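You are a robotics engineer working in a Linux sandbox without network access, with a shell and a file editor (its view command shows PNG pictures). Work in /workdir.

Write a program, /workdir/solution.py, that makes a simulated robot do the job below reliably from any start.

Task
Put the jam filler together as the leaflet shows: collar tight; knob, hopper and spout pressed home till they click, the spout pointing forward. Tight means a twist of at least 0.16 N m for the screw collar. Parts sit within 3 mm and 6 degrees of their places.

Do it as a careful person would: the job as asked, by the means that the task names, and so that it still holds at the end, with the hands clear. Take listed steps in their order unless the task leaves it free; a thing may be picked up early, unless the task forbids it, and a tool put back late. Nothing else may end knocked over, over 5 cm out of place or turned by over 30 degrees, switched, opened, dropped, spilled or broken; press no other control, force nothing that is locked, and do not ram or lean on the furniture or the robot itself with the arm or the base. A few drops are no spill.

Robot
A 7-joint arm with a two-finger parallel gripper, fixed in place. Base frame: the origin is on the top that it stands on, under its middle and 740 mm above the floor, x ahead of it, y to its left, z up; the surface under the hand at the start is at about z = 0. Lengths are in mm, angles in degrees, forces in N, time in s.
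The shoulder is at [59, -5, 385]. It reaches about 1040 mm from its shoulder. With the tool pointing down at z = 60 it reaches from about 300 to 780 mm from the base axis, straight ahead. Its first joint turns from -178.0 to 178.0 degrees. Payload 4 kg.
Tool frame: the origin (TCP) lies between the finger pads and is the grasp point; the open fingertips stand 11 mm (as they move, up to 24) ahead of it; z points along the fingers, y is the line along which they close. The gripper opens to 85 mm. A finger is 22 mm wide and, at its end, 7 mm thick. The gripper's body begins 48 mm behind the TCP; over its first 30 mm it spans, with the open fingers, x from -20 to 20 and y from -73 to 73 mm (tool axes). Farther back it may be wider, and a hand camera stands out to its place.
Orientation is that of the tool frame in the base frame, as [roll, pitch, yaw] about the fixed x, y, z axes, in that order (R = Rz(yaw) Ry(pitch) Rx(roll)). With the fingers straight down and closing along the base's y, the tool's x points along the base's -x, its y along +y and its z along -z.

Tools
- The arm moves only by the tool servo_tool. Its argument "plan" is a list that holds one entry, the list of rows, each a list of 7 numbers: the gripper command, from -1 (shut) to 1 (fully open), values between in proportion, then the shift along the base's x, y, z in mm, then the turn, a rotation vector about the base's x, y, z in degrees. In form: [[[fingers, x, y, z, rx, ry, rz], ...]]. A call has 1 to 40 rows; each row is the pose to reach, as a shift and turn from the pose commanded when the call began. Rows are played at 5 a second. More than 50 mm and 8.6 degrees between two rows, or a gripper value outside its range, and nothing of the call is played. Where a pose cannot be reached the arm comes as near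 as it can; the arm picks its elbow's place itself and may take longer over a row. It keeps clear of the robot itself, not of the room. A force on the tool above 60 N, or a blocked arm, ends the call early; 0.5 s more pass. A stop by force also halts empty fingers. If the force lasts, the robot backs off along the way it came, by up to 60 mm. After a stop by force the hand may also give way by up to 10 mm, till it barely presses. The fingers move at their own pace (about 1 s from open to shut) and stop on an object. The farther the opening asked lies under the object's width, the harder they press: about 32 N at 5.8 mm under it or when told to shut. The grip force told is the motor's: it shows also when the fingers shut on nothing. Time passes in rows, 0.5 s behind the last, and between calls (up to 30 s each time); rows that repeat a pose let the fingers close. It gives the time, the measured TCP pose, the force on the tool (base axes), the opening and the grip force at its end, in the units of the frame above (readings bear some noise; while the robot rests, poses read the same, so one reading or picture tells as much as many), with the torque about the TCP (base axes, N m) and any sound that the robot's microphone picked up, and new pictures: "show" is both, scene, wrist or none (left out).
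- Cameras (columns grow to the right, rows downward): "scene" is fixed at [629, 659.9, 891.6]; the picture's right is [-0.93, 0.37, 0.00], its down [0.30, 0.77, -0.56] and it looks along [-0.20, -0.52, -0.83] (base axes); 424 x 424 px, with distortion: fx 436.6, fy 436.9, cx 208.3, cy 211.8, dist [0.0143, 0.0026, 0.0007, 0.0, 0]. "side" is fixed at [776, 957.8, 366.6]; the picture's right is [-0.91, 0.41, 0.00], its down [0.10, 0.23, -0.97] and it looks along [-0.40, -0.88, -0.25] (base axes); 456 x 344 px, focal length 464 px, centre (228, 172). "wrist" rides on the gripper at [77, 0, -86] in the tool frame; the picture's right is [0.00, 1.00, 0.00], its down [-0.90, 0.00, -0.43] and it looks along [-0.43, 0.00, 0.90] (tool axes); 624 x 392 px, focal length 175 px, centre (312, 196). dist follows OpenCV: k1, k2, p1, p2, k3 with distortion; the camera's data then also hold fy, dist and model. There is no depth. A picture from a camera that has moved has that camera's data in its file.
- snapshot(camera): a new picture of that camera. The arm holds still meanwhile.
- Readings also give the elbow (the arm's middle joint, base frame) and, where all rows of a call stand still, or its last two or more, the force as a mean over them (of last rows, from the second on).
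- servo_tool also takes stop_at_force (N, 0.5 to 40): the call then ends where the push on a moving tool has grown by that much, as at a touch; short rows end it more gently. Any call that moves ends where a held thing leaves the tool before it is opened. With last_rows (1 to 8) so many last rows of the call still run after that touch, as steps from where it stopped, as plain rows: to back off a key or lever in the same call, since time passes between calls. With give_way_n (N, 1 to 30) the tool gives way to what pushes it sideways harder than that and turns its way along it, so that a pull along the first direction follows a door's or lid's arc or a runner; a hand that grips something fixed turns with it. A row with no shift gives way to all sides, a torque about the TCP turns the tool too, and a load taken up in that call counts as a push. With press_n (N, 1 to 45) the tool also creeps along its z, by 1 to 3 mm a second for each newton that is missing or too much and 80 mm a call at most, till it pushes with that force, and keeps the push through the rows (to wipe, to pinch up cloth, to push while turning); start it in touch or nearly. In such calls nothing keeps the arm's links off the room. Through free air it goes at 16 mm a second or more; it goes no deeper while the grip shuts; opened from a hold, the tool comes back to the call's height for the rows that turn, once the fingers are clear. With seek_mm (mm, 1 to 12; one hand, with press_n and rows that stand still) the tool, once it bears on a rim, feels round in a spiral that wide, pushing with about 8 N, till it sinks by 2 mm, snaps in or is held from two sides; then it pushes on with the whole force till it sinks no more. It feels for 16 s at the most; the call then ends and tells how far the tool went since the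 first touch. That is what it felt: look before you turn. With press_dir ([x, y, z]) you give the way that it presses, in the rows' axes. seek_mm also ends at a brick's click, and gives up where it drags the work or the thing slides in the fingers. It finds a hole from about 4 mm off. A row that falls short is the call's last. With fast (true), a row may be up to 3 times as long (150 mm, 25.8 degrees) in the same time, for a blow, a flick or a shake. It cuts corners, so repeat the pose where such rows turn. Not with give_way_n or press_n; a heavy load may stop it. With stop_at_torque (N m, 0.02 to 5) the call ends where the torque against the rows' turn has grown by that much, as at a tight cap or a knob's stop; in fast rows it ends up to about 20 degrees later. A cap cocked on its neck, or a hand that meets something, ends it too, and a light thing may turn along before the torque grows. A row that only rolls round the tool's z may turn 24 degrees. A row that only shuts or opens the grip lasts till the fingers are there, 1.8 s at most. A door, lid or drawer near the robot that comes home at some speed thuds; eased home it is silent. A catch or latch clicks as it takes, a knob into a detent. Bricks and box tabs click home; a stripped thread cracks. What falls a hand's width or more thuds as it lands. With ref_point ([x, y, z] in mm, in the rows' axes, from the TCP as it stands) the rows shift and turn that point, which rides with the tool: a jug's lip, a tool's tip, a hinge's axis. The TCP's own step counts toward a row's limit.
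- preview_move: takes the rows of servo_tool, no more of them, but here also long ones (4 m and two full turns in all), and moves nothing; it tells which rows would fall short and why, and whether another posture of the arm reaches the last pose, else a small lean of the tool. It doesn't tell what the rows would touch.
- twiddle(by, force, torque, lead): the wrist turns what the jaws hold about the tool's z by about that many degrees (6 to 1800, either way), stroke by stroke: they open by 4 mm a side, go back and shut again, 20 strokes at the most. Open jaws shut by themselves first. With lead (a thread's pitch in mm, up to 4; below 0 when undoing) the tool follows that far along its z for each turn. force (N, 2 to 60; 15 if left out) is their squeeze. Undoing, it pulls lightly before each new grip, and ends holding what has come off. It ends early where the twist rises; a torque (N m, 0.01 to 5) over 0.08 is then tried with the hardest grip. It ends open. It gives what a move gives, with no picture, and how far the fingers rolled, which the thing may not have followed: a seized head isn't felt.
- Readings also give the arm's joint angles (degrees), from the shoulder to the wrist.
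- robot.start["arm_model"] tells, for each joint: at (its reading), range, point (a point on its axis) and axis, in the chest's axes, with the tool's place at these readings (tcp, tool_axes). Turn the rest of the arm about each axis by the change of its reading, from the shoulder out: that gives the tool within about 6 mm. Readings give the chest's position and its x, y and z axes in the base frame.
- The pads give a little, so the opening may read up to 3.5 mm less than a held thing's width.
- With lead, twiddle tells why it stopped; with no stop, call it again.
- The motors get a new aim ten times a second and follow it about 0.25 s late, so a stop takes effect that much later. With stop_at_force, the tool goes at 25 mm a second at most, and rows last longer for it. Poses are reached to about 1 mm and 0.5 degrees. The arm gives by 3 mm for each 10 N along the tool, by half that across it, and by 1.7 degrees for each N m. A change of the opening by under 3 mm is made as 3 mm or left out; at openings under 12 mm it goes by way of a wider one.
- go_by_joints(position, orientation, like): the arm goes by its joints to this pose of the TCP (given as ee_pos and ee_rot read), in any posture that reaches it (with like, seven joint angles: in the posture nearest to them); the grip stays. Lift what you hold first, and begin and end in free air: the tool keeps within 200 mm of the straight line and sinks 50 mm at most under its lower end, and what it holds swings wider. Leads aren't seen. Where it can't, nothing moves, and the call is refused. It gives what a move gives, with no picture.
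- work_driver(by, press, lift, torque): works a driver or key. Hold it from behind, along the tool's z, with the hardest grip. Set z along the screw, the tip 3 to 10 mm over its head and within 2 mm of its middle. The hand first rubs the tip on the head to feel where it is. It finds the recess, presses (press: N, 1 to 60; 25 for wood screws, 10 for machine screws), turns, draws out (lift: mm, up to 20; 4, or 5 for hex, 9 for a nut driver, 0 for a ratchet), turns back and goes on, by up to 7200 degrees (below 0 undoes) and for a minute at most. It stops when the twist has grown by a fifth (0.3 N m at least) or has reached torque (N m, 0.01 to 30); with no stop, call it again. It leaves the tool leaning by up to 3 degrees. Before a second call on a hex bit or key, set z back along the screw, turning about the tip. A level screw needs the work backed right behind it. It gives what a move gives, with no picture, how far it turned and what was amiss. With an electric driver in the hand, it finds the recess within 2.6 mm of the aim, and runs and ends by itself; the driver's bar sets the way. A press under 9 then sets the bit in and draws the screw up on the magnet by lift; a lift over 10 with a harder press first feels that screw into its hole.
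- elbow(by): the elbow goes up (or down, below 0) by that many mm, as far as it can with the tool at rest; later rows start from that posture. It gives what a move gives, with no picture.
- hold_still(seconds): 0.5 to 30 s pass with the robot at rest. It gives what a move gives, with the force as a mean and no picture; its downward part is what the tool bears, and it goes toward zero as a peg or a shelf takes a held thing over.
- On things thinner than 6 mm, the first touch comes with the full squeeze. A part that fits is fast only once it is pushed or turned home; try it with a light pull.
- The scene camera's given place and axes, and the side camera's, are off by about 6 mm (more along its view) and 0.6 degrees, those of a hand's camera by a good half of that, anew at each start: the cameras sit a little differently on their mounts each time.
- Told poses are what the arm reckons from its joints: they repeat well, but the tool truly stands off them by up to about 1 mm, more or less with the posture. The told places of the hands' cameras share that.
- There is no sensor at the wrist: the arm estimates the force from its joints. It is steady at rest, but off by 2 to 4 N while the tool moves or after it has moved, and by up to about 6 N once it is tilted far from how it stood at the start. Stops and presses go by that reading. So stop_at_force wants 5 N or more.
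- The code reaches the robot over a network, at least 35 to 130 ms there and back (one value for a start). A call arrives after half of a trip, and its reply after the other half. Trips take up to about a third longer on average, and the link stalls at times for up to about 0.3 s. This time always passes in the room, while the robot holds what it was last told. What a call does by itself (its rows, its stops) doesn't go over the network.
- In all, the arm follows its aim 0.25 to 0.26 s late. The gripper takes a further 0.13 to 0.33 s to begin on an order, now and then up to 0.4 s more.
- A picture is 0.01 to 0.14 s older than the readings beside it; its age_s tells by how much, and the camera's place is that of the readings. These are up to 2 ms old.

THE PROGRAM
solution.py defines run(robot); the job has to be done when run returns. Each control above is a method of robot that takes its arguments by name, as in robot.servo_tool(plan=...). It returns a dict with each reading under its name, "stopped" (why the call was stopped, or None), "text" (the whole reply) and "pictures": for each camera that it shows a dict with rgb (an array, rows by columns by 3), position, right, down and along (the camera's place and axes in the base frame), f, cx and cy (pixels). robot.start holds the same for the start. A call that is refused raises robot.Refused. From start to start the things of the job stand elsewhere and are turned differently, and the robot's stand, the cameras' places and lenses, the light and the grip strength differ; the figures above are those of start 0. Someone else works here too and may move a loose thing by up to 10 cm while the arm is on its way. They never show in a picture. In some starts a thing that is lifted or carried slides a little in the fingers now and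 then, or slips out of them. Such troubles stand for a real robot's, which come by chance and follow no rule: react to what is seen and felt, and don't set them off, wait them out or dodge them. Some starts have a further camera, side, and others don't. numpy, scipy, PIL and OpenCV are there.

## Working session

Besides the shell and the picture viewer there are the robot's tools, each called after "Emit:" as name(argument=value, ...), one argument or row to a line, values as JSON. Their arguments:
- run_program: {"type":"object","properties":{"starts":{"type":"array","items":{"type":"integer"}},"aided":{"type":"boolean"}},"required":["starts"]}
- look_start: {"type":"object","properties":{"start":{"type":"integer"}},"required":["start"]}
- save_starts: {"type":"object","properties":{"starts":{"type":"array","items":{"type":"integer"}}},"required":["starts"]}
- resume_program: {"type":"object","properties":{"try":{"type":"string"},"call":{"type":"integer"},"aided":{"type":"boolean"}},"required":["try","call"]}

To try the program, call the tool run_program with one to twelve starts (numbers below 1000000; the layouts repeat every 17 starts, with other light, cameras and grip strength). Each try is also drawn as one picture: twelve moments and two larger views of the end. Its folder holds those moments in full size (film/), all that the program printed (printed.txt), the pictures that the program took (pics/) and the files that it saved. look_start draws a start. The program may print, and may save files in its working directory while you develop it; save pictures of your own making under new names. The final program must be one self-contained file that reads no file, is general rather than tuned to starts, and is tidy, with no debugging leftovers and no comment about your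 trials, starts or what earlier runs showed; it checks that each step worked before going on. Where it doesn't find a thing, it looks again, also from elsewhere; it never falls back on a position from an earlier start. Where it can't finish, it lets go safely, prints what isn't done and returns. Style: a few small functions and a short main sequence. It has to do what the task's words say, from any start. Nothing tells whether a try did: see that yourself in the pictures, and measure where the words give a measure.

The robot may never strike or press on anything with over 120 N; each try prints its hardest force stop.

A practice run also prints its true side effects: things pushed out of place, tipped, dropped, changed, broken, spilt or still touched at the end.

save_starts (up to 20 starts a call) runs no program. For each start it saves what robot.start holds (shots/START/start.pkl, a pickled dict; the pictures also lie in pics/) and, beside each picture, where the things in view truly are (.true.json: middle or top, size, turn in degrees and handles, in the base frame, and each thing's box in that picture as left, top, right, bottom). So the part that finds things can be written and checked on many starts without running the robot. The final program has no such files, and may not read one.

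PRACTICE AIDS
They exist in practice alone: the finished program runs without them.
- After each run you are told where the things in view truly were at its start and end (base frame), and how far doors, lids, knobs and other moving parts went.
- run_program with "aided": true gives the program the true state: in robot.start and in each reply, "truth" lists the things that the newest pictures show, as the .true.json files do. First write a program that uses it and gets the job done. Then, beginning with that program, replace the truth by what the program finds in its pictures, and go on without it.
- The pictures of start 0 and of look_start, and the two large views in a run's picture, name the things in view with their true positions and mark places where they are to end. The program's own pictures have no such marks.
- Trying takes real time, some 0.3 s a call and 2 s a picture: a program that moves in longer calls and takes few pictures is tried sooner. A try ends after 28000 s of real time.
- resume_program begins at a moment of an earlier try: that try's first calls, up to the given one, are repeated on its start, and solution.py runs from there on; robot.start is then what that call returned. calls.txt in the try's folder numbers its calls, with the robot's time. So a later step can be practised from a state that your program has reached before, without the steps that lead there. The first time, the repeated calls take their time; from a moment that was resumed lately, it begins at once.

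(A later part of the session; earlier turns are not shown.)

View /workdir/v/m_wrist0.png

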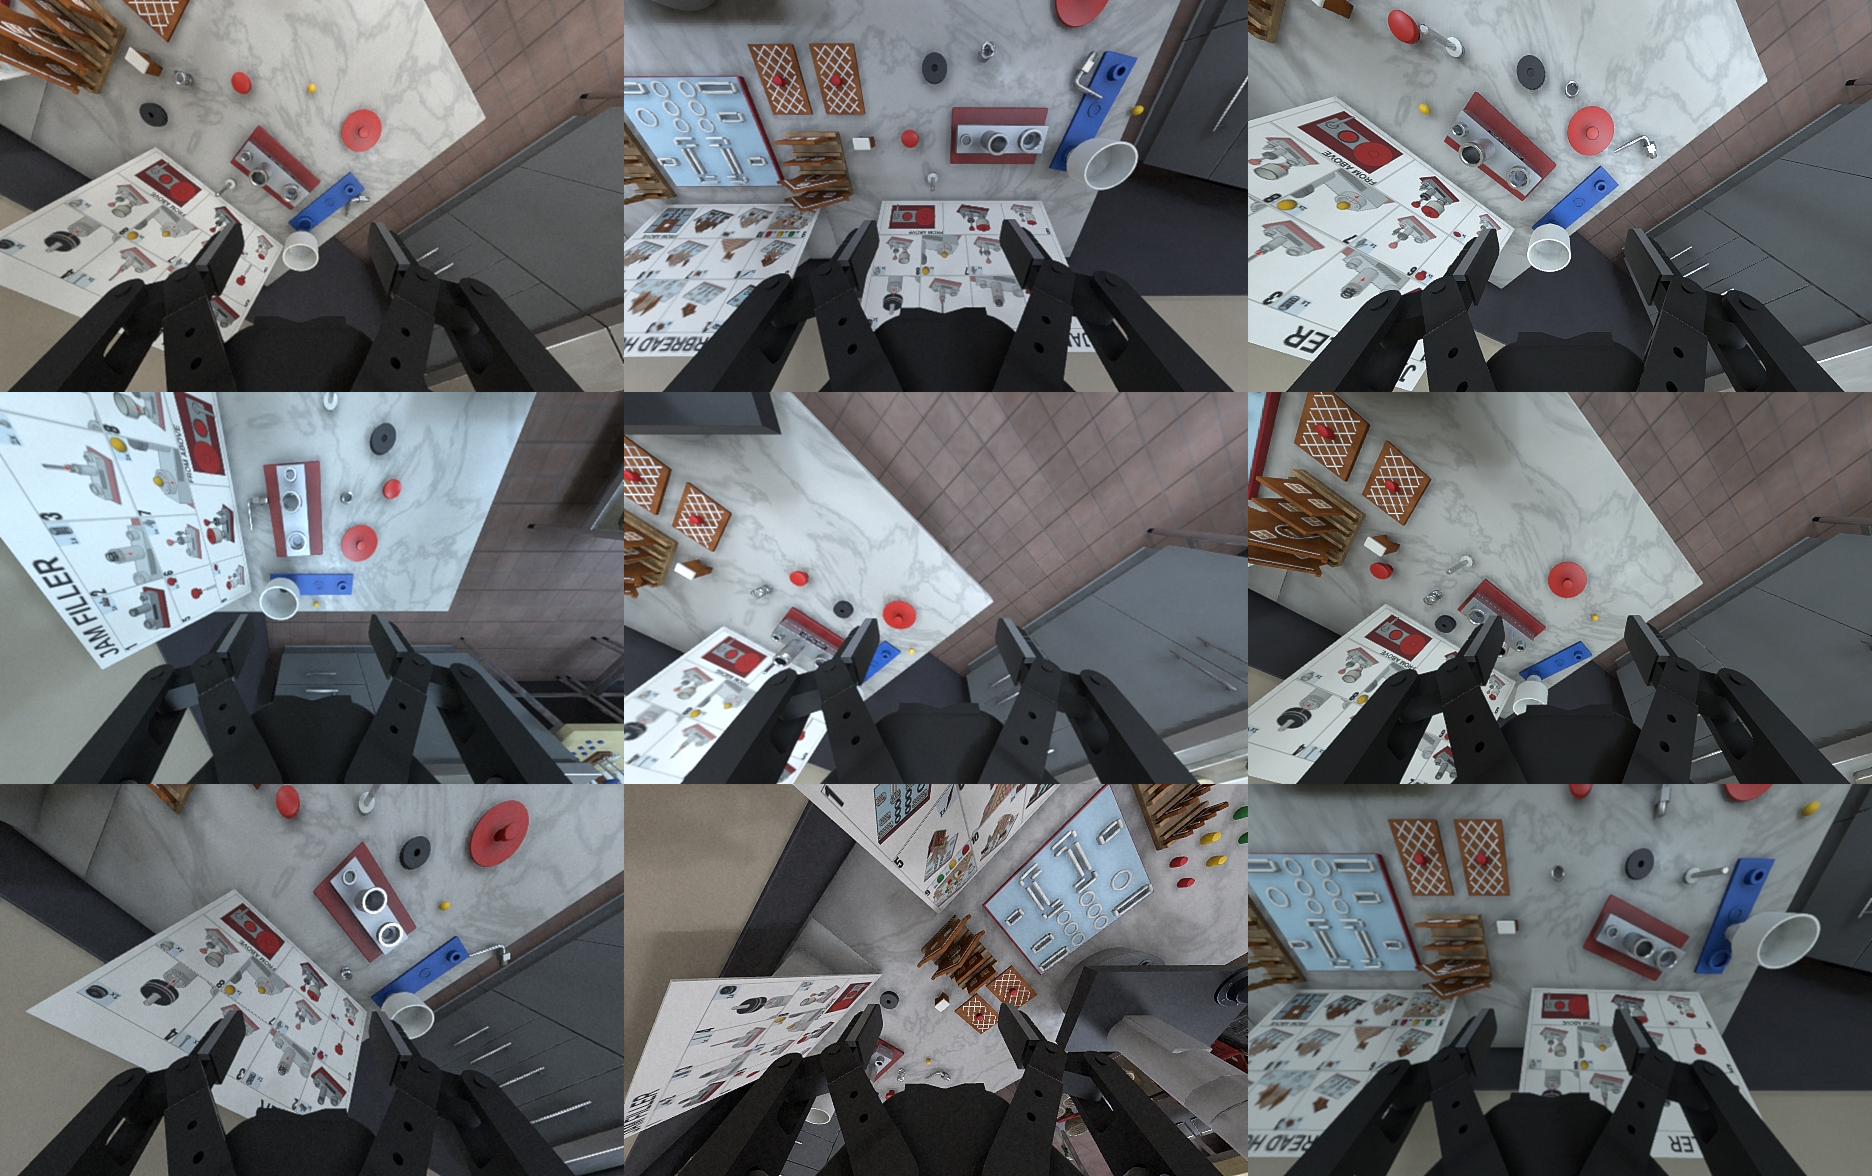

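View /workdir/v/m_wrist1.png

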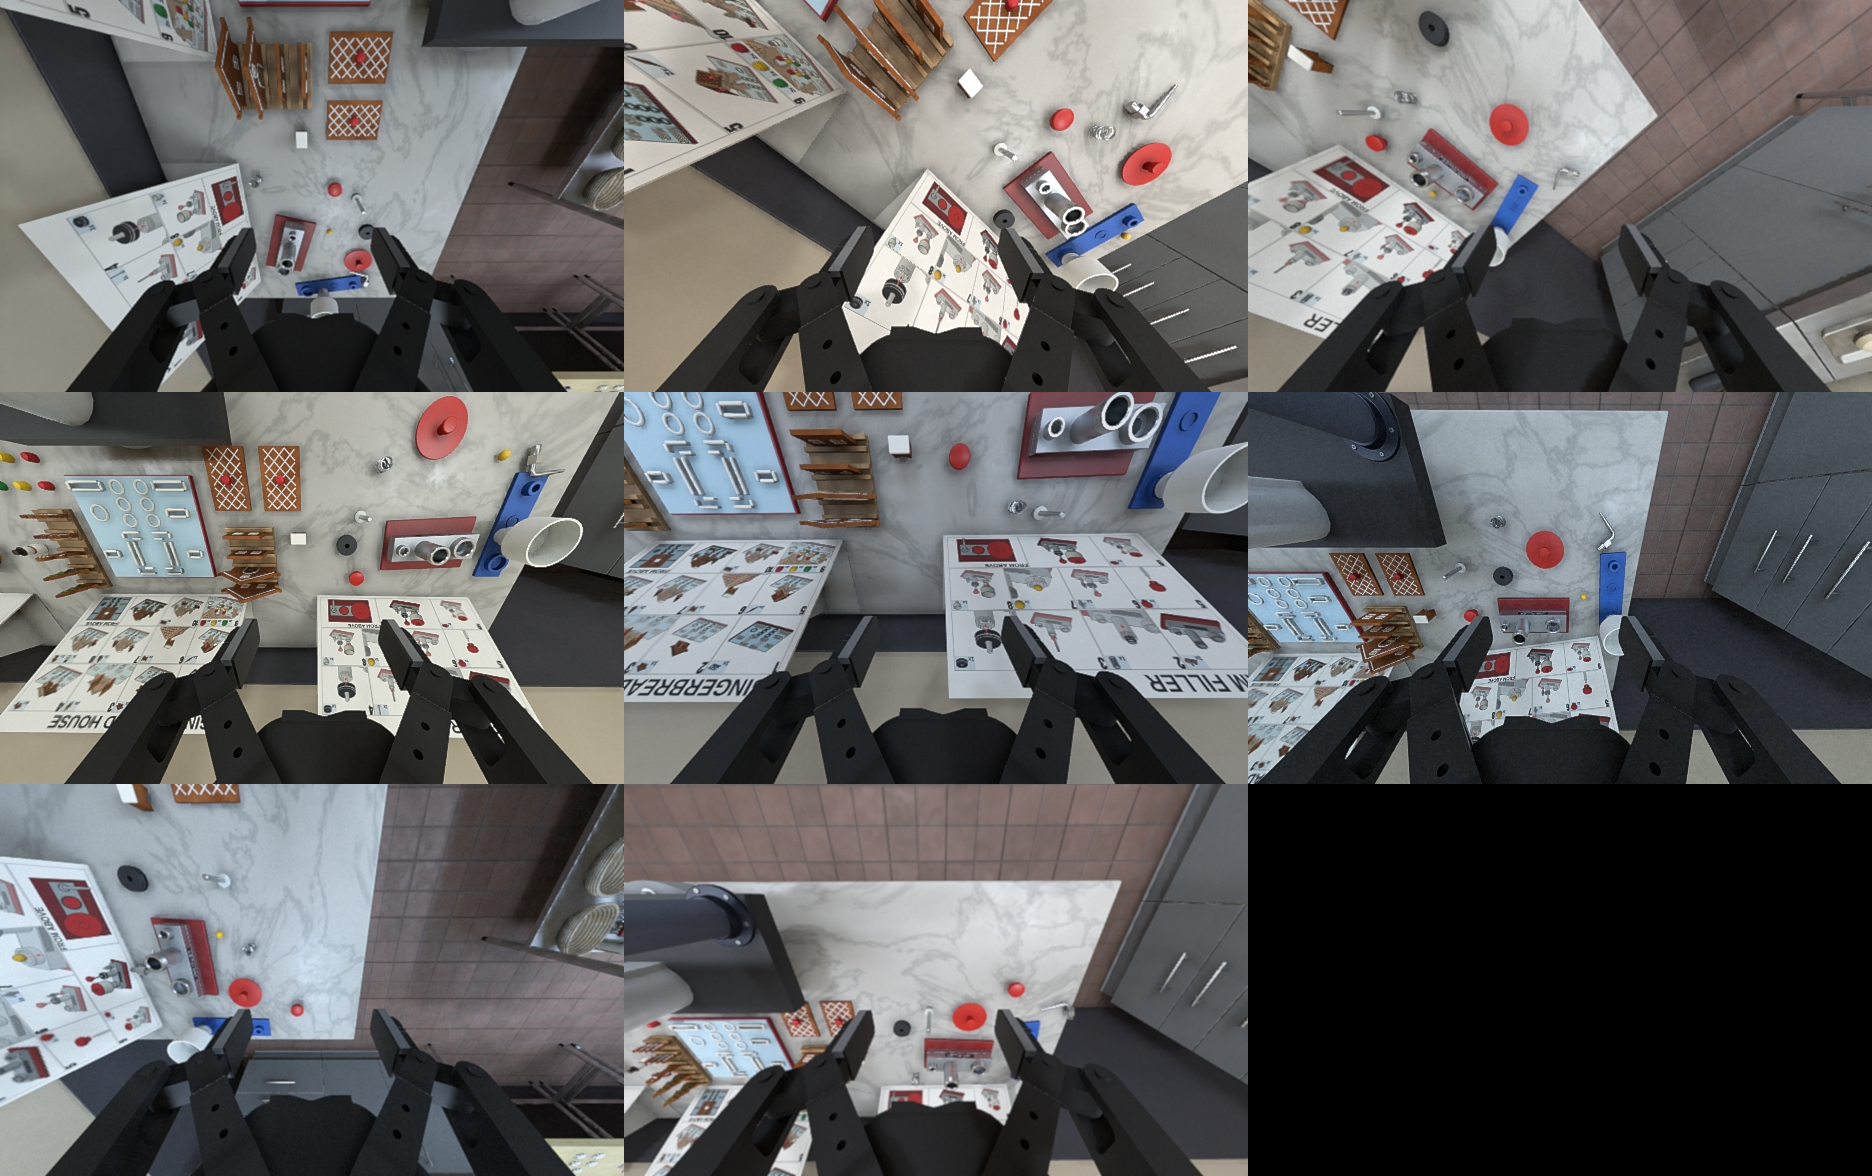

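View /workdir/v/m_scene0.png

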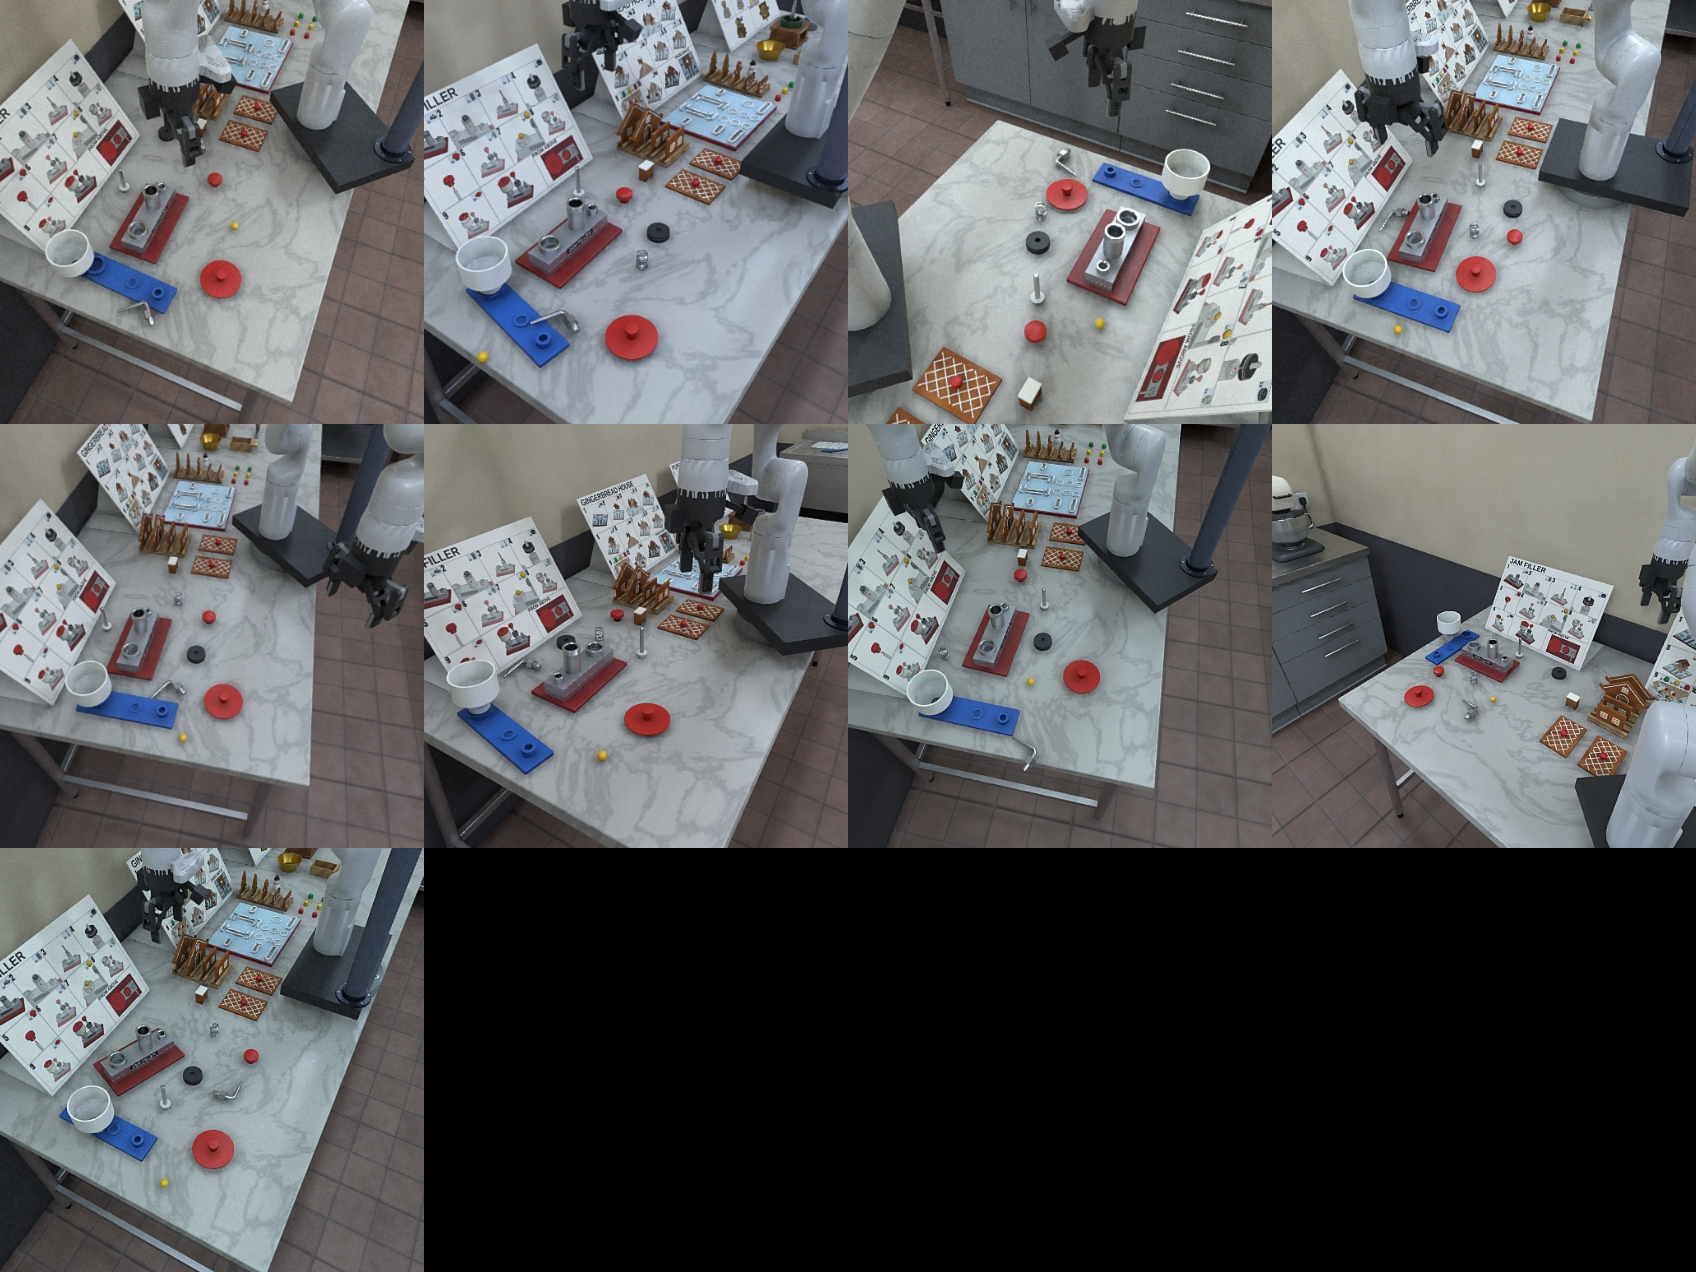

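View /workdir/v/m_scene1.png

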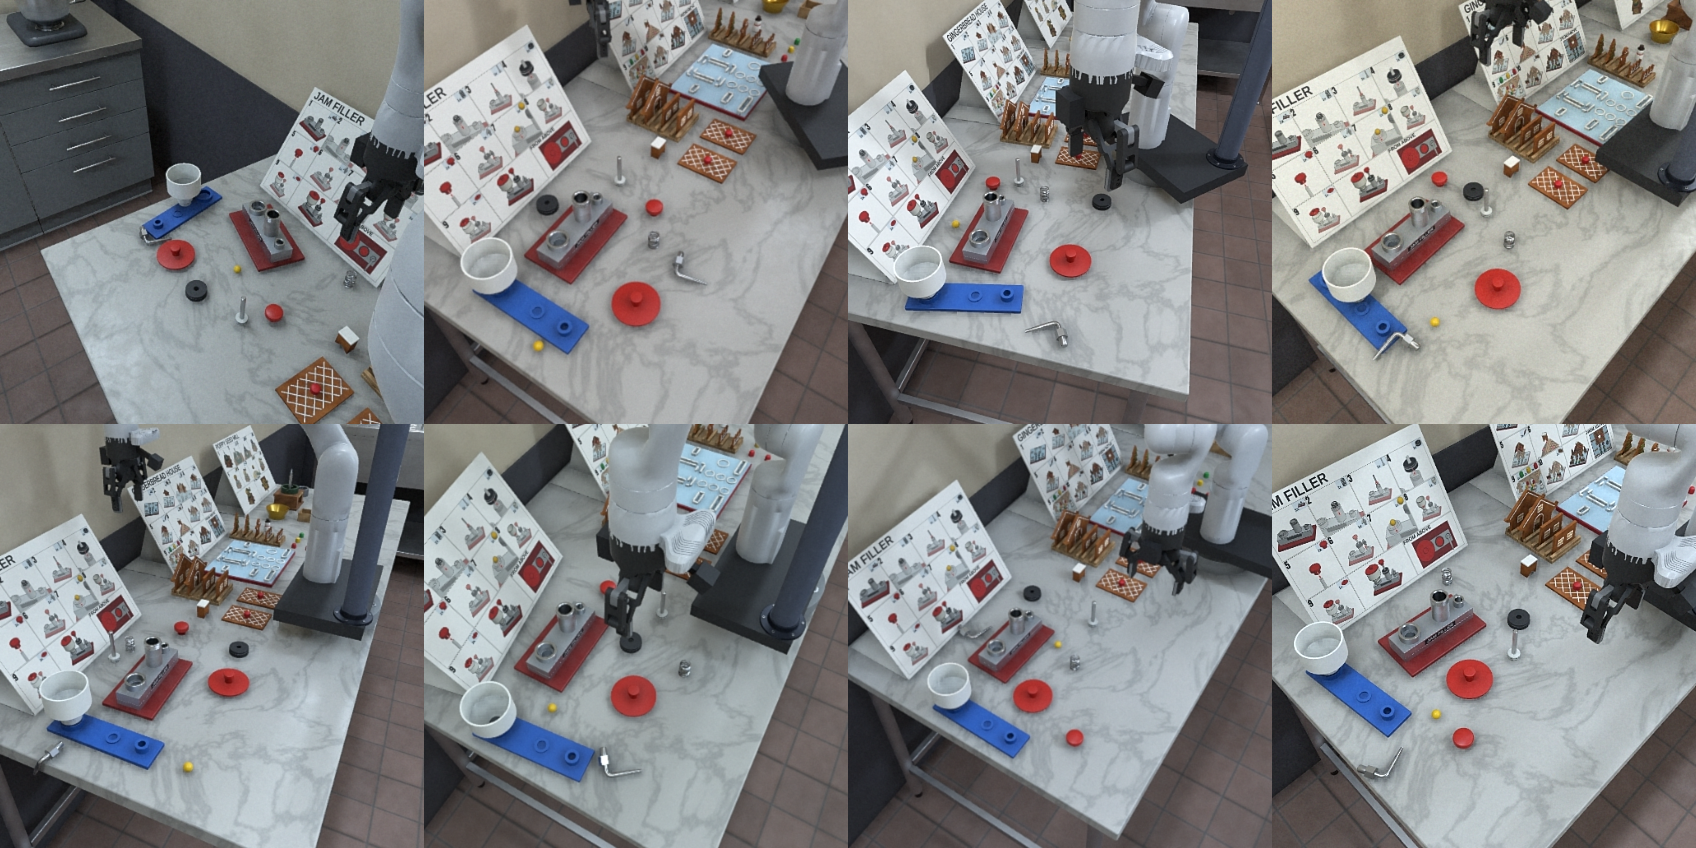

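```bash
cd /workdir; mkdir -p dev; cat > dev/x0.py <<'EOF'
import numpy as np, pickle
from scipy.spatial.transform import Rotation as Rot
CAM=np.array([77.,0,-86]); 
def unit(v): v=np.asarray(v,float); return v/np.linalg.norm(v)
class A:
    def __init__(s,robot):
        s.r=robot; s.last=robot.start; s.g=1.0
        s.p=np.array(s.last['ee_pos'],float); s.R=Rot.from_euler('xyz',s.last['ee_rot'],degrees=True).as_matrix()
        s.log=[]
    def upd(s,r):
        s.last=r; s.p=np.array(r['ee_pos'],float); s.R=Rot.from_euler('xyz',r['ee_rot'],degrees=True).as_matrix()
    def move(s,p,R=None,g=None,step=40,**k):
        R=s.R if R is None else R
        if g is not None: s.g=g
        d=np.asarray(p,float)-s.p; rv=Rot.from_matrix(R@s.R.T).as_rotvec(degrees=True)
        n=int(max(1,np.ceil(np.linalg.norm(d)/step),np.ceil(np.linalg.norm(rv)/8)))
        rows=[[s.g,*(d*(i+1)/n),*(rv*(i+1)/n)] for i in range(n)]
        rows=[[float(x) for x in r] for r in rows]
        r=s.r.servo_tool(plan=[rows],**k); s.upd(r)
        print('move',np.round(p),'->',r['ee_pos'],r['stopped'],r['joint angles'])
        return r
    def snap(s,name,cam='wrist'):
        r=s.r.snapshot(camera=cam); s.log.append((name,r)); pickle.dump(s.log,open('log.pkl','wb')); return r
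def look(campos,along,down):
    a=unit(along); d=unit(down-a*np.dot(down,a))
    x=-0.43*a-0.903*d; z=0.903*a-0.43*d
    x=unit(x); z=unit(z); R=np.c_[x,np.cross(z,x),z]
    return campos-R@CAM,R
def rz(a): return Rot.from_euler('z',a,degrees=True).as_matrix()
DOWN=np.diag([-1.,1,-1])
EOF
cat dev/x0.py > solution.py; cat >> solution.py <<'EOF'
def run(robot):
    a=A(robot)
    print(robot.start.keys()); print(robot.start.get('truth'))
    c=np.array([626,-175,133.]); ex=rz(-135)[:,0]; ey=rz(-135)[:,1]; ez=np.array([0,0,1.])
    up=unit(ey*0.45+ez*0.89); n=unit(-ey*0.89+ez*0.45)
    c=c-ey*28
    a.move(a.p+[0,0,40])
    for u,v,d in [(0,70,260),(-120,95,175),(0,95,175),(120,95,175),(120,30,175),(0,30,175),(-120,30,175)]:
        p,R=look(c+ex*u+up*v+n*d,-n,up)
        if p[2]<170: print('low',p)
        r=a.move(p,R); a.snap('leaf')
    for u,v,d in [(-120,-60,190),(0,-60,190),(120,-60,190)]:
        n2=unit(n+0.6*up)
        p,R=look(c+ex*u+up*v+n2*d,-n2,up)
        r=a.move(p,R); a.snap('leaf')
    print(r['text'])
    print(a.log[-1][1].keys())
    print(a.log[-1][1]['text'])
EOF
```

```text
(no output)
```

Emit:
run_program(
  starts=[2],
  aided=true,
)

```text
start 2: the program ran to its end; ended at 16 s after 21 calls; force stops 0; side effects: none; picture: runs/002_start2/film.png
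truly, at the start (base frame, mm): jam filler base middle [512.0, 37.0, 53.0], turned -133.0 degrees; spring middle [399.0, 178.0, 18.0], turned -157.0 degrees; plunger middle [340.0, -16.0, 42.0], turned -50.0 degrees; valve ball middle [430.0, -96.0, 9.0], turned 115.0 degrees; hopper lid middle [470.0, 218.0, 17.0], turned 45.0 degrees; screw collar middle [373.0, 107.0, 9.0], turned 21.0 degrees; red plunger knob middle [318.0, -84.0, 14.0], turned 166.0 degrees; spout middle [509.0, 317.0, 7.0], turned -57.0 degrees; jam hopper middle [696.0, 136.0, 60.0], turned 45.0 degrees; parts holder middle [643.0, 188.0, 13.0], turned -135.0 degrees; leaflet middle [626.0, -175.0, 133.0], turned -135.0 degrees
truly, at the end (base frame, mm): jam filler base middle [512.0, 37.0, 53.0], turned -133.0 degrees; spring middle [399.0, 178.0, 18.0], turned -157.0 degrees; plunger middle [340.0, -16.0, 42.0], turned -50.0 degrees; valve ball middle [430.0, -96.0, 9.0], turned 115.0 degrees; hopper lid middle [470.0, 218.0, 17.0], turned 45.0 degrees; screw collar middle [373.0, 107.0, 9.0], turned 21.0 degrees; red plunger knob middle [318.0, -84.0, 14.0], turned 166.0 degrees; spout middle [509.0, 317.0, 7.0], turned -57.0 degrees; jam hopper middle [696.0, 136.0, 60.0], turned 45.0 degrees; leaflet middle [626.0, -175.0, 133.0], turned -135.0 degrees; gingerbread chimney middle [283.0, -184.0, 20.0], turned -135.0 degrees; window gable middle [285.0, -349.0, 62.0], turned -135.0 degrees; door gable middle [255.0, -319.0, 62.0], turned -135.0 degrees; gingerbread wall middle [226.0, -289.0, 40.0], turned -135.0 degrees; biscuit rack middle [240.0, -304.0, 10.0], turned -135.0 degrees; gingerbread wall middle [196.0, -260.0, 40.0], turned -135.0 degrees
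d', 'centre': [470.0, 218.0, 17.0], 'size': [92.0, 92.0, 34.0], 'yaw': 45.0, 'tilt': 0, 'foot_top_z': [0.0, 34.0]}, {'name': 'screw collar', 'centre': [373.0, 107.0, 9.0], 'size': [49.0, 49.0, 17.0], 'yaw': 21.0, 'tilt': 0, 'foot_top_z': [0.0, 17.0]}, {'name': 'red plunger knob', 'centre': [318.0, -84.0, 14.0], 'size': [38.0, 38.0, 28.0], 'yaw': 166.0, 'tilt': 0, 'foot_top_z': [0.0, 28.0]}, {'name': 'spout', 'centre': [509.0, 317.0, 7.0], 'size': [20.0, 76.0, 58.0], 'yaw': -57.0, 'tilt': 90, 'foot_top_z': [-7.0, 22.0]}, {'name': 'jam hopper', 'centre': [696.0, 136.0, 60.0], 'size': [89.0, 89.0, 100.0], 'yaw': 45.0, 'tilt': 0, 'foot_top_z': [10.0, 110.0]}, {'name': 'parts holder', 'centre': [643.0, 188.0, 13.0], 'size': [64.0, 230.0, 25.0], 'yaw': -135.0, 'tilt': 0, 'foot_top_z': [0.0, 25.0]}, {'name': 'leaflet', 'centre': [626.0, -175.0, 133.0], 'size': [420.0, 193.0, 265.0], 'yaw': -135.0, 'tilt': 0, 'foot_top_z': [0.0, 265.0]}]
move [510. 158. 334.] -> [510.3, 158.1, 334.0] None [-6.7, 32.5, -42.4, 84.9, 22.5, 71.2, 141.5]
move [545. -94. 292.] -> [544.7, -92.9, 292.0] None [10.9, 20.8, 6.0, 118.9, 62.4, 29.5, 76.5]
move [691. -70. 276.] -> [690.8, -72.0, 274.6] None [7.1, 37.8, -0.1, 91.2, 52.0, 38.2, 89.0]
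move [ 606. -155.  276.] -> [606.0, -154.4, 276.6] None [1.5, 28.5, 6.2, 109.5, 61.5, 24.3, 84.6]
move [ 521. -240.  276.] -> [521.8, -240.3, 276.4] None [-5.3, 22.3, 16.8, 121.9, 76.7, 9.4, 80.7]
move [ 501. -219.  218.] -> [501.6, -219.6, 218.0] None [26.8, 41.7, 61.3, 130.6, 58.1, -20.8, 87.5]
move [ 586. -135.  218.] -> [585.9, -134.7, 217.6] None [24.5, 37.4, 35.6, 117.2, 60.8, 5.4, 75.6]
move [670. -50. 218.] -> [669.9, -49.6, 216.8] None [19.7, 42.0, 15.2, 97.7, 48.7, 27.4, 83.4]
move [662. -41. 164.] -> [661.7, -41.2, 164.6] None [-10.0, 51.1, -16.2, 75.9, 22.5, 51.1, 121.4]
move [ 577. -126.  164.] -> [576.0, -124.6, 164.0] None [-22.7, 43.5, -17.5, 93.8, 23.9, 40.5, 127.7]
move [ 492. -211.  164.] -> [492.2, -210.9, 163.8] None [-37.1, 39.0, -18.6, 104.7, 26.0, 34.1, 137.0]
clock: 15.7
ee_pos: [492.2, -210.9, 163.8]
ee_rot: [-179.9, 6.9, 135.1]
ft_force: [0.6, 0.6, 0.2]
ft_torque: [-0.19, 0.09, 0.0]
finger_gap: 85.1
grip_force: 0.0
joint angles: [-37.1, 39.0, -18.6, 104.7, 26.0, 34.1, 137.0]
elbow: [266.9, -163.1, 712.8]
joints allow a turn about the tool's z of: [360.0, -70.0]
chest position: [0.1, 0.2, 384.8]
chest axes: [[1.0, 0.0, 0.0], [0.0, 1.0, 0.0], [0.0, 0.0, 1.0]]
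dict_keys(['stopped', 'text', 'taken', 'truth', 'pictures'])
taken
```

```bash
cd /workdir; ls runs/002_start2 runs/002_start2/pics | head -60; cat runs/002_start2/calls.txt | head -5; python3 -c "
from PIL import Image
import glob
fs=sorted(glob.glob('runs/002_start2/pics/*wrist.png'))
print(fs)
ims=[Image.open(f).rotate(180) for f in fs[1:]]
ims=[i.crop((112,100,512,392)) for i in ims]
M=Image.new('RGB',(400*4,292*3))
for k,i in enumerate(ims): M.paste(i,((k%4)*400,(k//4)*292))
M.save('v/a.png')
"
```

```text
runs/002_start2:
calls.txt
film
film.png
log.pkl
pics
printed.txt
solution.py

runs/002_start2/pics:
000_scene.json
000_scene.png
000_side.json
000_side.png
000_wrist.json
000_wrist.png
003_wrist.json
003_wrist.png
005_wrist.json
005_wrist.png
008_wrist.json
008_wrist.png
010_wrist.json
010_wrist.png
012_wrist.json
012_wrist.png
014_wrist.json
014_wrist.png
017_wrist.json
017_wrist.png
019_wrist.json
019_wrist.png
021_wrist.json
021_wrist.png
023_wrist.json
023_wrist.png
1 1.2 s servo_tool
2 3.4 s servo_tool
3 3.5 s snapshot
4 4.8 s servo_tool
5 4.8 s snapshot
['runs/002_start2/pics/000_wrist.png', 'runs/002_start2/pics/003_wrist.png', 'runs/002_start2/pics/005_wrist.png', 'runs/002_start2/pics/008_wrist.png', 'runs/002_start2/pics/010_wrist.png', 'runs/002_start2/pics/012_wrist.png', 'runs/002_start2/pics/014_wrist.png', 'runs/002_start2/pics/017_wrist.png', 'runs/002_start2/pics/019_wrist.png', 'runs/002_start2/pics/021_wrist.png', 'runs/002_start2/pics/023_wrist.png']
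```

View /workdir/v/a.png

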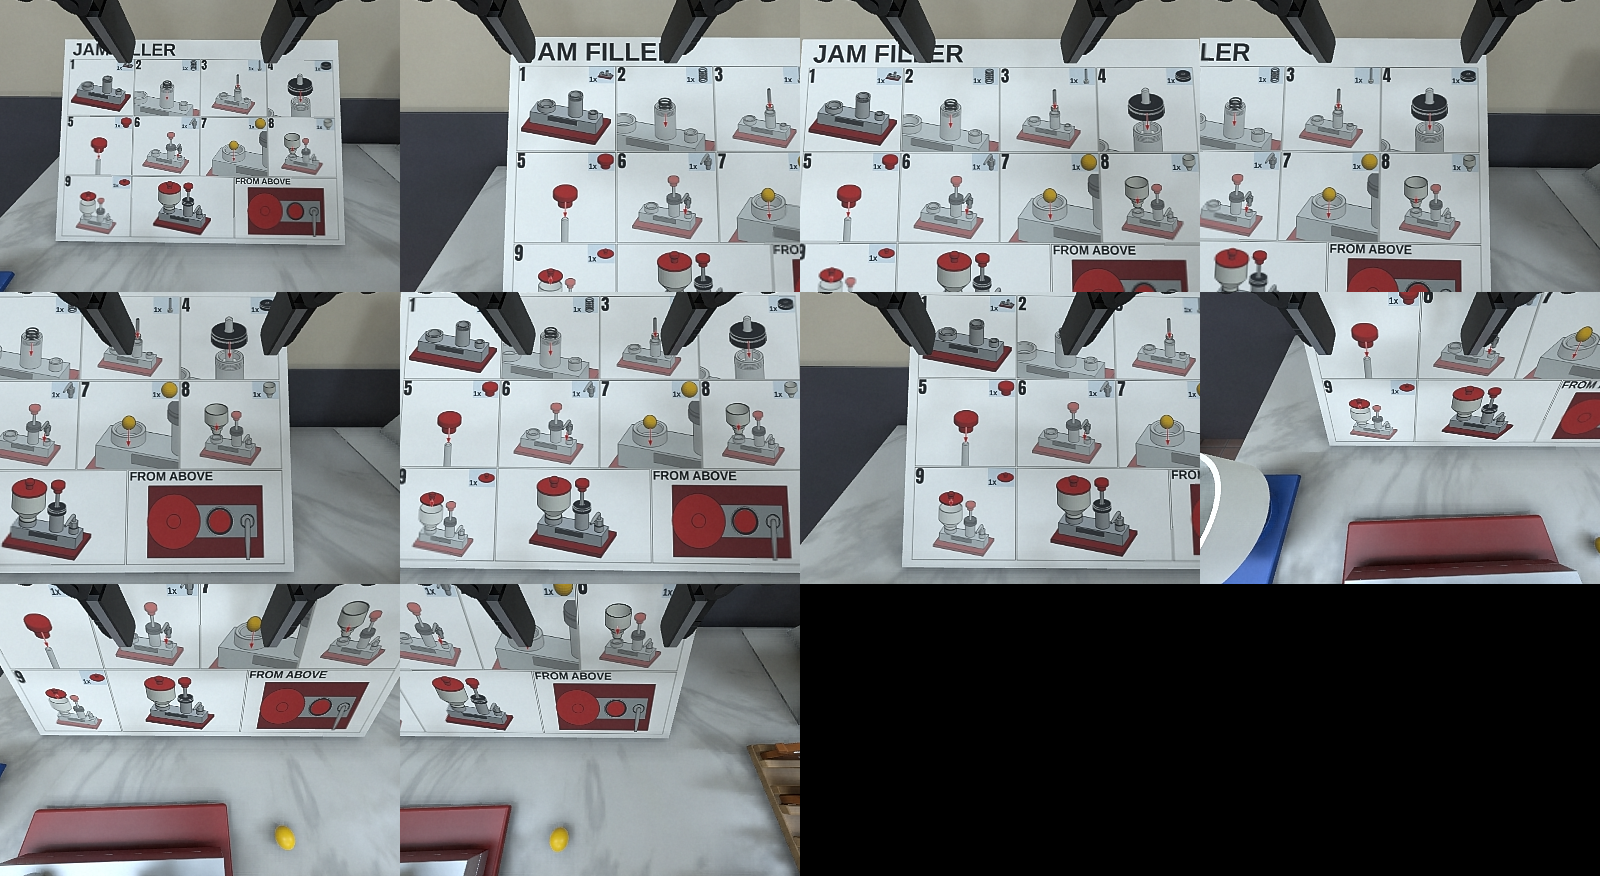

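```bash
cd /workdir; python3 -c "
from PIL import Image
a=Image.open('runs/002_start2/pics/008_wrist.png').rotate(180).crop((112,160,512,345))
b=Image.open('runs/002_start2/pics/014_wrist.png').rotate(180).crop((112,275,512,375))
M=Image.new('RGB',(400,285));M.paste(a,(0,0));M.paste(b,(0,185))
M.resize((1400,997),Image.LANCZOS).save('v/a.png')
"
```

```text
(no output)
```

View /workdir/v/a.png

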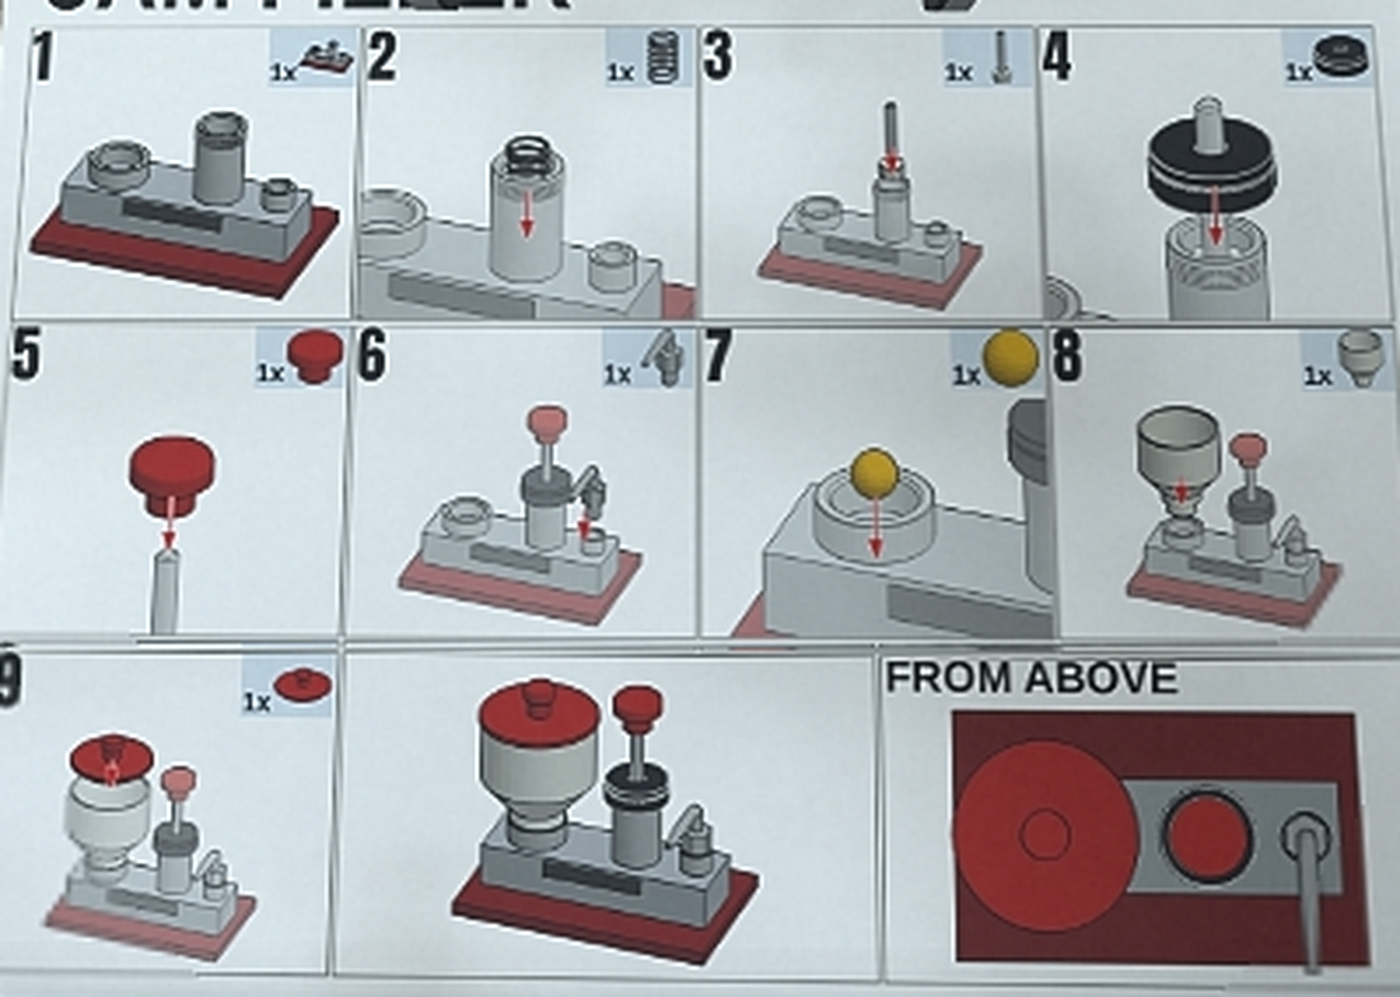

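```bash
cd /workdir; cat dev/x0.py > solution.py; cat >> solution.py <<'EOF'
def run(robot):
    a=A(robot)
    T={t['name']:np.array(t['centre']) for t in robot.start['truth']}
    def view(name,c,az,el,d,off=20):
        # camera at azimuth az, elevation el from target; target sits off degrees above picture centre
        n=np.array([np.cos(np.radians(az))*np.cos(np.radians(el)),np.sin(np.radians(az))*np.cos(np.radians(el)),np.sin(np.radians(el))])
        e2=np.radians(el-off); h=np.array([np.cos(np.radians(az)),np.sin(np.radians(az)),0])
        al=-(h*np.cos(e2)+np.array([0,0,1])*np.sin(e2)); dn=-h*np.sin(e2)+np.array([0,0,1])*np.cos(e2)
        p,R=look(c+n*d,al,dn)
        print(name,np.round(p),np.round(R[:,2],2))
        a.move([a.p[0],a.p[1],max(a.p[2],190)])
        a.move([p[0],p[1],max(p[2],190)],R)
        a.move(p,R); a.move(p,R); a.snap(name)
    sp=T['spout']
    view('spout',sp,180,90,135,25)
    view('spout',sp,120,60,135,15)
    view('spout',sp,180,55,135,15)
    view('spout',sp,60,60,135,15)
    view('spout',sp,240,65,155,15)
    view('lid',T['hopper lid'],140,40,150,5)
    view('spring',T['spring'],140,40,130,5)
    view('collar',T['screw collar'],140,40,130,5)
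    view('collar',T['screw collar'],180,90,150,25)
    view('plunger',T['plunger'],160,35,170,5)
    view('knob',T['red plunger knob'],200,35,150,0)
    b=T['jam filler base']
    view('base',b+[0,0,40],137,90,160,25)
    view('base',b+[0,0,20],137,35,200,5)
    view('base',b+[41,44,0],137,90,180,25)
    view('base',b+[-45,-48,0],137,90,180,25)
    view('hopper',T['jam hopper'],135,30,210,5)
    view('hopper',T['jam hopper']+[0,0,50],180,90,150,25)
    view('holder',T['parts holder']+[-40,40,0],160,70,170,15)
EOF
```

```text
(no output)
```

Emit:
run_program(
  starts=[2],
  aided=true,
)

```text
start 2: the program ran to its end; ended at 91 s after 90 calls; force stops 0; side effects: none; picture: runs/003_start2/film.png
truly, at the start (base frame, mm): jam filler base middle [512.0, 37.0, 53.0], turned -133.0 degrees; spring middle [399.0, 178.0, 18.0], turned -157.0 degrees; plunger middle [340.0, -16.0, 42.0], turned -50.0 degrees; valve ball middle [430.0, -96.0, 9.0], turned 115.0 degrees; hopper lid middle [470.0, 218.0, 17.0], turned 45.0 degrees; screw collar middle [373.0, 107.0, 9.0], turned 21.0 degrees; red plunger knob middle [318.0, -84.0, 14.0], turned 166.0 degrees; spout middle [509.0, 317.0, 7.0], turned -57.0 degrees; jam hopper middle [696.0, 136.0, 60.0], turned 45.0 degrees; parts holder middle [643.0, 188.0, 13.0], turned -135.0 degrees; leaflet middle [626.0, -175.0, 133.0], turned -135.0 degrees
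truly, at the end (base frame, mm): jam filler base middle [512.0, 37.0, 53.0], turned -133.0 degrees; spring middle [399.0, 178.0, 18.0], turned -157.0 degrees; plunger middle [340.0, -16.0, 42.0], turned -50.0 degrees; valve ball middle [430.0, -96.0, 9.0], turned 115.0 degrees; hopper lid middle [470.0, 218.0, 17.0], turned 45.0 degrees; screw collar middle [373.0, 107.0, 9.0], turned 21.0 degrees; red plunger knob middle [318.0, -84.0, 14.0], turned 166.0 degrees; spout middle [509.0, 317.0, 7.0], turned -57.0 degrees; jam hopper middle [696.0, 136.0, 60.0], turned 45.0 degrees; parts holder middle [643.0, 188.0, 13.0], turned -135.0 degrees; leaflet middle [626.0, -175.0, 133.0], turned -135.0 degrees
 -169.9]
move [474.  72. 190.] -> [474.0, 72.4, 190.0] None [79.6, 97.0, 113.7, 127.0, -83.6, 78.7, -175.4]
move [474.  72. 161.] -> [474.0, 72.3, 172.0] None [79.8, 99.1, 111.7, 127.5, -86.3, 78.5, -175.8]
move [474.  72. 161.] -> [472.9, 73.2, 160.3] None [82.5, 91.1, 101.1, 128.7, -86.8, 65.0, -175.1]
base [609.  29. 146.] [-0.01  0.01 -1.  ]
move [473.  73. 190.] -> [474.4, 71.2, 190.8] None [79.4, 97.0, 113.9, 127.3, -83.9, 78.7, -175.2]
move [609.  29. 190.] -> [601.7, 30.9, 189.5] None [39.2, 87.2, 109.5, 86.1, -88.8, 108.4, -175.4]
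move [609.  29. 146.] -> [602.4, 32.6, 176.4] None [40.0, 84.8, 103.6, 85.9, -85.7, 103.1, -175.3]
move [609.  29. 146.] -> [605.7, 30.6, 156.7] None [38.2, 90.2, 107.7, 85.4, -91.9, 107.7, -175.6]
base [523. -63. 146.] [-0.01  0.01 -1.  ]
move [606.  31. 190.] -> [605.7, 30.8, 190.7] None [38.3, 85.1, 106.6, 83.9, -87.0, 107.1, -175.6]
move [523. -63. 190.] -> [522.6, -63.3, 189.6] None [34.6, 79.4, 101.5, 101.2, -77.2, 99.4, -154.1]
move [523. -63. 146.] -> [523.0, -63.1, 145.8] None [34.7, 83.6, 98.3, 102.7, -81.5, 96.8, -153.8]
move [523. -63. 146.] -> [522.9, -63.2, 147.1] None [34.7, 83.5, 98.4, 102.7, -81.4, 96.9, -154.3]
hopper [648. 184. 148.] [ 0.45 -0.45 -0.77]
move [523. -63. 190.] -> [522.2, -62.8, 190.2] None [34.6, 79.6, 101.8, 101.1, -77.1, 99.6, -154.7]
move [648. 184. 190.] -> [578.5, 47.3, 189.7] None [53.8, 91.4, 113.1, 102.2, -87.6, 95.6, -175.3]
move [648. 184. 148.] -> [578.5, 48.2, 189.5] None [53.9, 91.3, 113.0, 102.1, -87.6, 95.6, -175.4]
move [648. 184. 148.] -> [578.9, 49.0, 188.6] None [54.6, 90.4, 111.6, 102.5, -87.0, 93.5, -175.4]
hopper [772. 136. 173.] [-0.01  0.   -1.  ]
move [579.  49. 190.] -> [578.9, 49.1, 189.7] None [54.7, 90.3, 111.6, 102.5, -86.9, 93.6, -175.5]
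move [772. 136. 190.] -> [749.8, 127.9, 190.0] None [27.0, 79.0, 89.2, 35.2, -82.4, 97.1, -175.3]
move [772. 136. 173.] -> [752.2, 129.1, 187.6] None [26.5, 79.2, 89.0, 34.0, -82.5, 97.0, -175.6]
move [772. 136. 173.] -> [753.5, 130.3, 186.2] None [26.3, 79.3, 88.7, 33.3, -82.5, 96.9, -175.2]
holder [633. 217. 101.] [ 0.16 -0.06 -0.99]
move [754. 130. 190.] -> [753.3, 130.3, 189.9] None [26.2, 79.7, 91.6, 33.0, -85.1, 98.1, -175.3]
move [633. 217. 190.] -> [661.5, 197.1, 190.2] None [51.0, 82.1, 100.2, 70.2, -86.1, 94.6, -175.4]
move [633. 217. 101.] -> [654.9, 202.3, 169.7] None [52.4, 85.9, 102.9, 72.9, -90.3, 95.6, -175.3]
move [633. 217. 101.] -> [650.2, 207.4, 158.4] None [53.4, 86.7, 102.1, 74.0, -90.7, 94.6, -175.2]
```

```bash
cd /workdir; cat > dev/u.py <<'EOF'
import numpy as np, pickle, cv2
from PIL import Image, ImageDraw
def proj(pic,P):
    P=np.atleast_2d(np.asarray(P,float))-pic['position']
    z=P@pic['along']
    return np.c_[pic['cx']+pic['f']*(P@pic['right'])/z, pic['cy']+pic.get('fy',pic['f'])*(P@pic['down'])/z]
def montage(ims,cols,fn):
    ims=[Image.fromarray(i) if isinstance(i,np.ndarray) else i for i in ims]
    w=max(i.size[0] for i in ims);h=max(i.size[1] for i in ims)
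    M=Image.new('RGB',(w*cols,h*((len(ims)+cols-1)//cols)))
    for k,i in enumerate(ims): M.paste(i,((k%cols)*w,(k//cols)*h))
    M.save(fn)
def virt(pic,c,half,n=300):
    """virtual upright camera looking at c; half = mm half-width at c. returns pic dict"""
    c=np.asarray(c,float); a=c-pic['position']; d=np.linalg.norm(a); a/=d
    ref=np.array([0,0,-1.]) if abs(a[2])<0.97 else -np.array(pic['down'])
    dn=ref-a*(ref@a); dn/=np.linalg.norm(dn); r=np.cross(dn,a)
    f=n/2*d/half
    u,v=np.meshgrid(np.arange(n)-n/2+.5,np.arange(n)-n/2+.5)
    P=pic['position']+a*f+u[...,None]*r+v[...,None]*dn
    q=proj(pic,P.reshape(-1,3)).reshape(n,n,2).astype(np.float32)-0.5
    im=cv2.remap(pic['rgb'],q[...,0],q[...,1],cv2.INTER_CUBIC)
    return dict(rgb=im,position=pic['position'],along=a,down=dn,right=r,f=f,cx=n/2-.5,cy=n/2-.5)
EOF
python3 -c "
import sys; sys.path.insert(0,'dev')
from u import *
L=pickle.load(open('runs/003_start2/log.pkl','rb'))
N={'spout':('spout',55),'lid':('hopper lid',55),'spring':('spring',30),'collar':('screw collar',35),'plunger':('plunger',50),'knob':('red plunger knob',30),'base':('jam filler base',110),'hopper':('jam hopper',70),'holder':('parts holder',110)}
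ims=[]
for n,r in L:
    T={t['name']:t['centre'] for t in r['truth']}
    nm,h=N[n]
    if nm not in T: print('no',n); continue
    ims.append(virt(r['pictures']['wrist'],T[nm],h,300)['rgb'])
montage(ims,6,'v/a.png')
"
```

```text
(no output)
```

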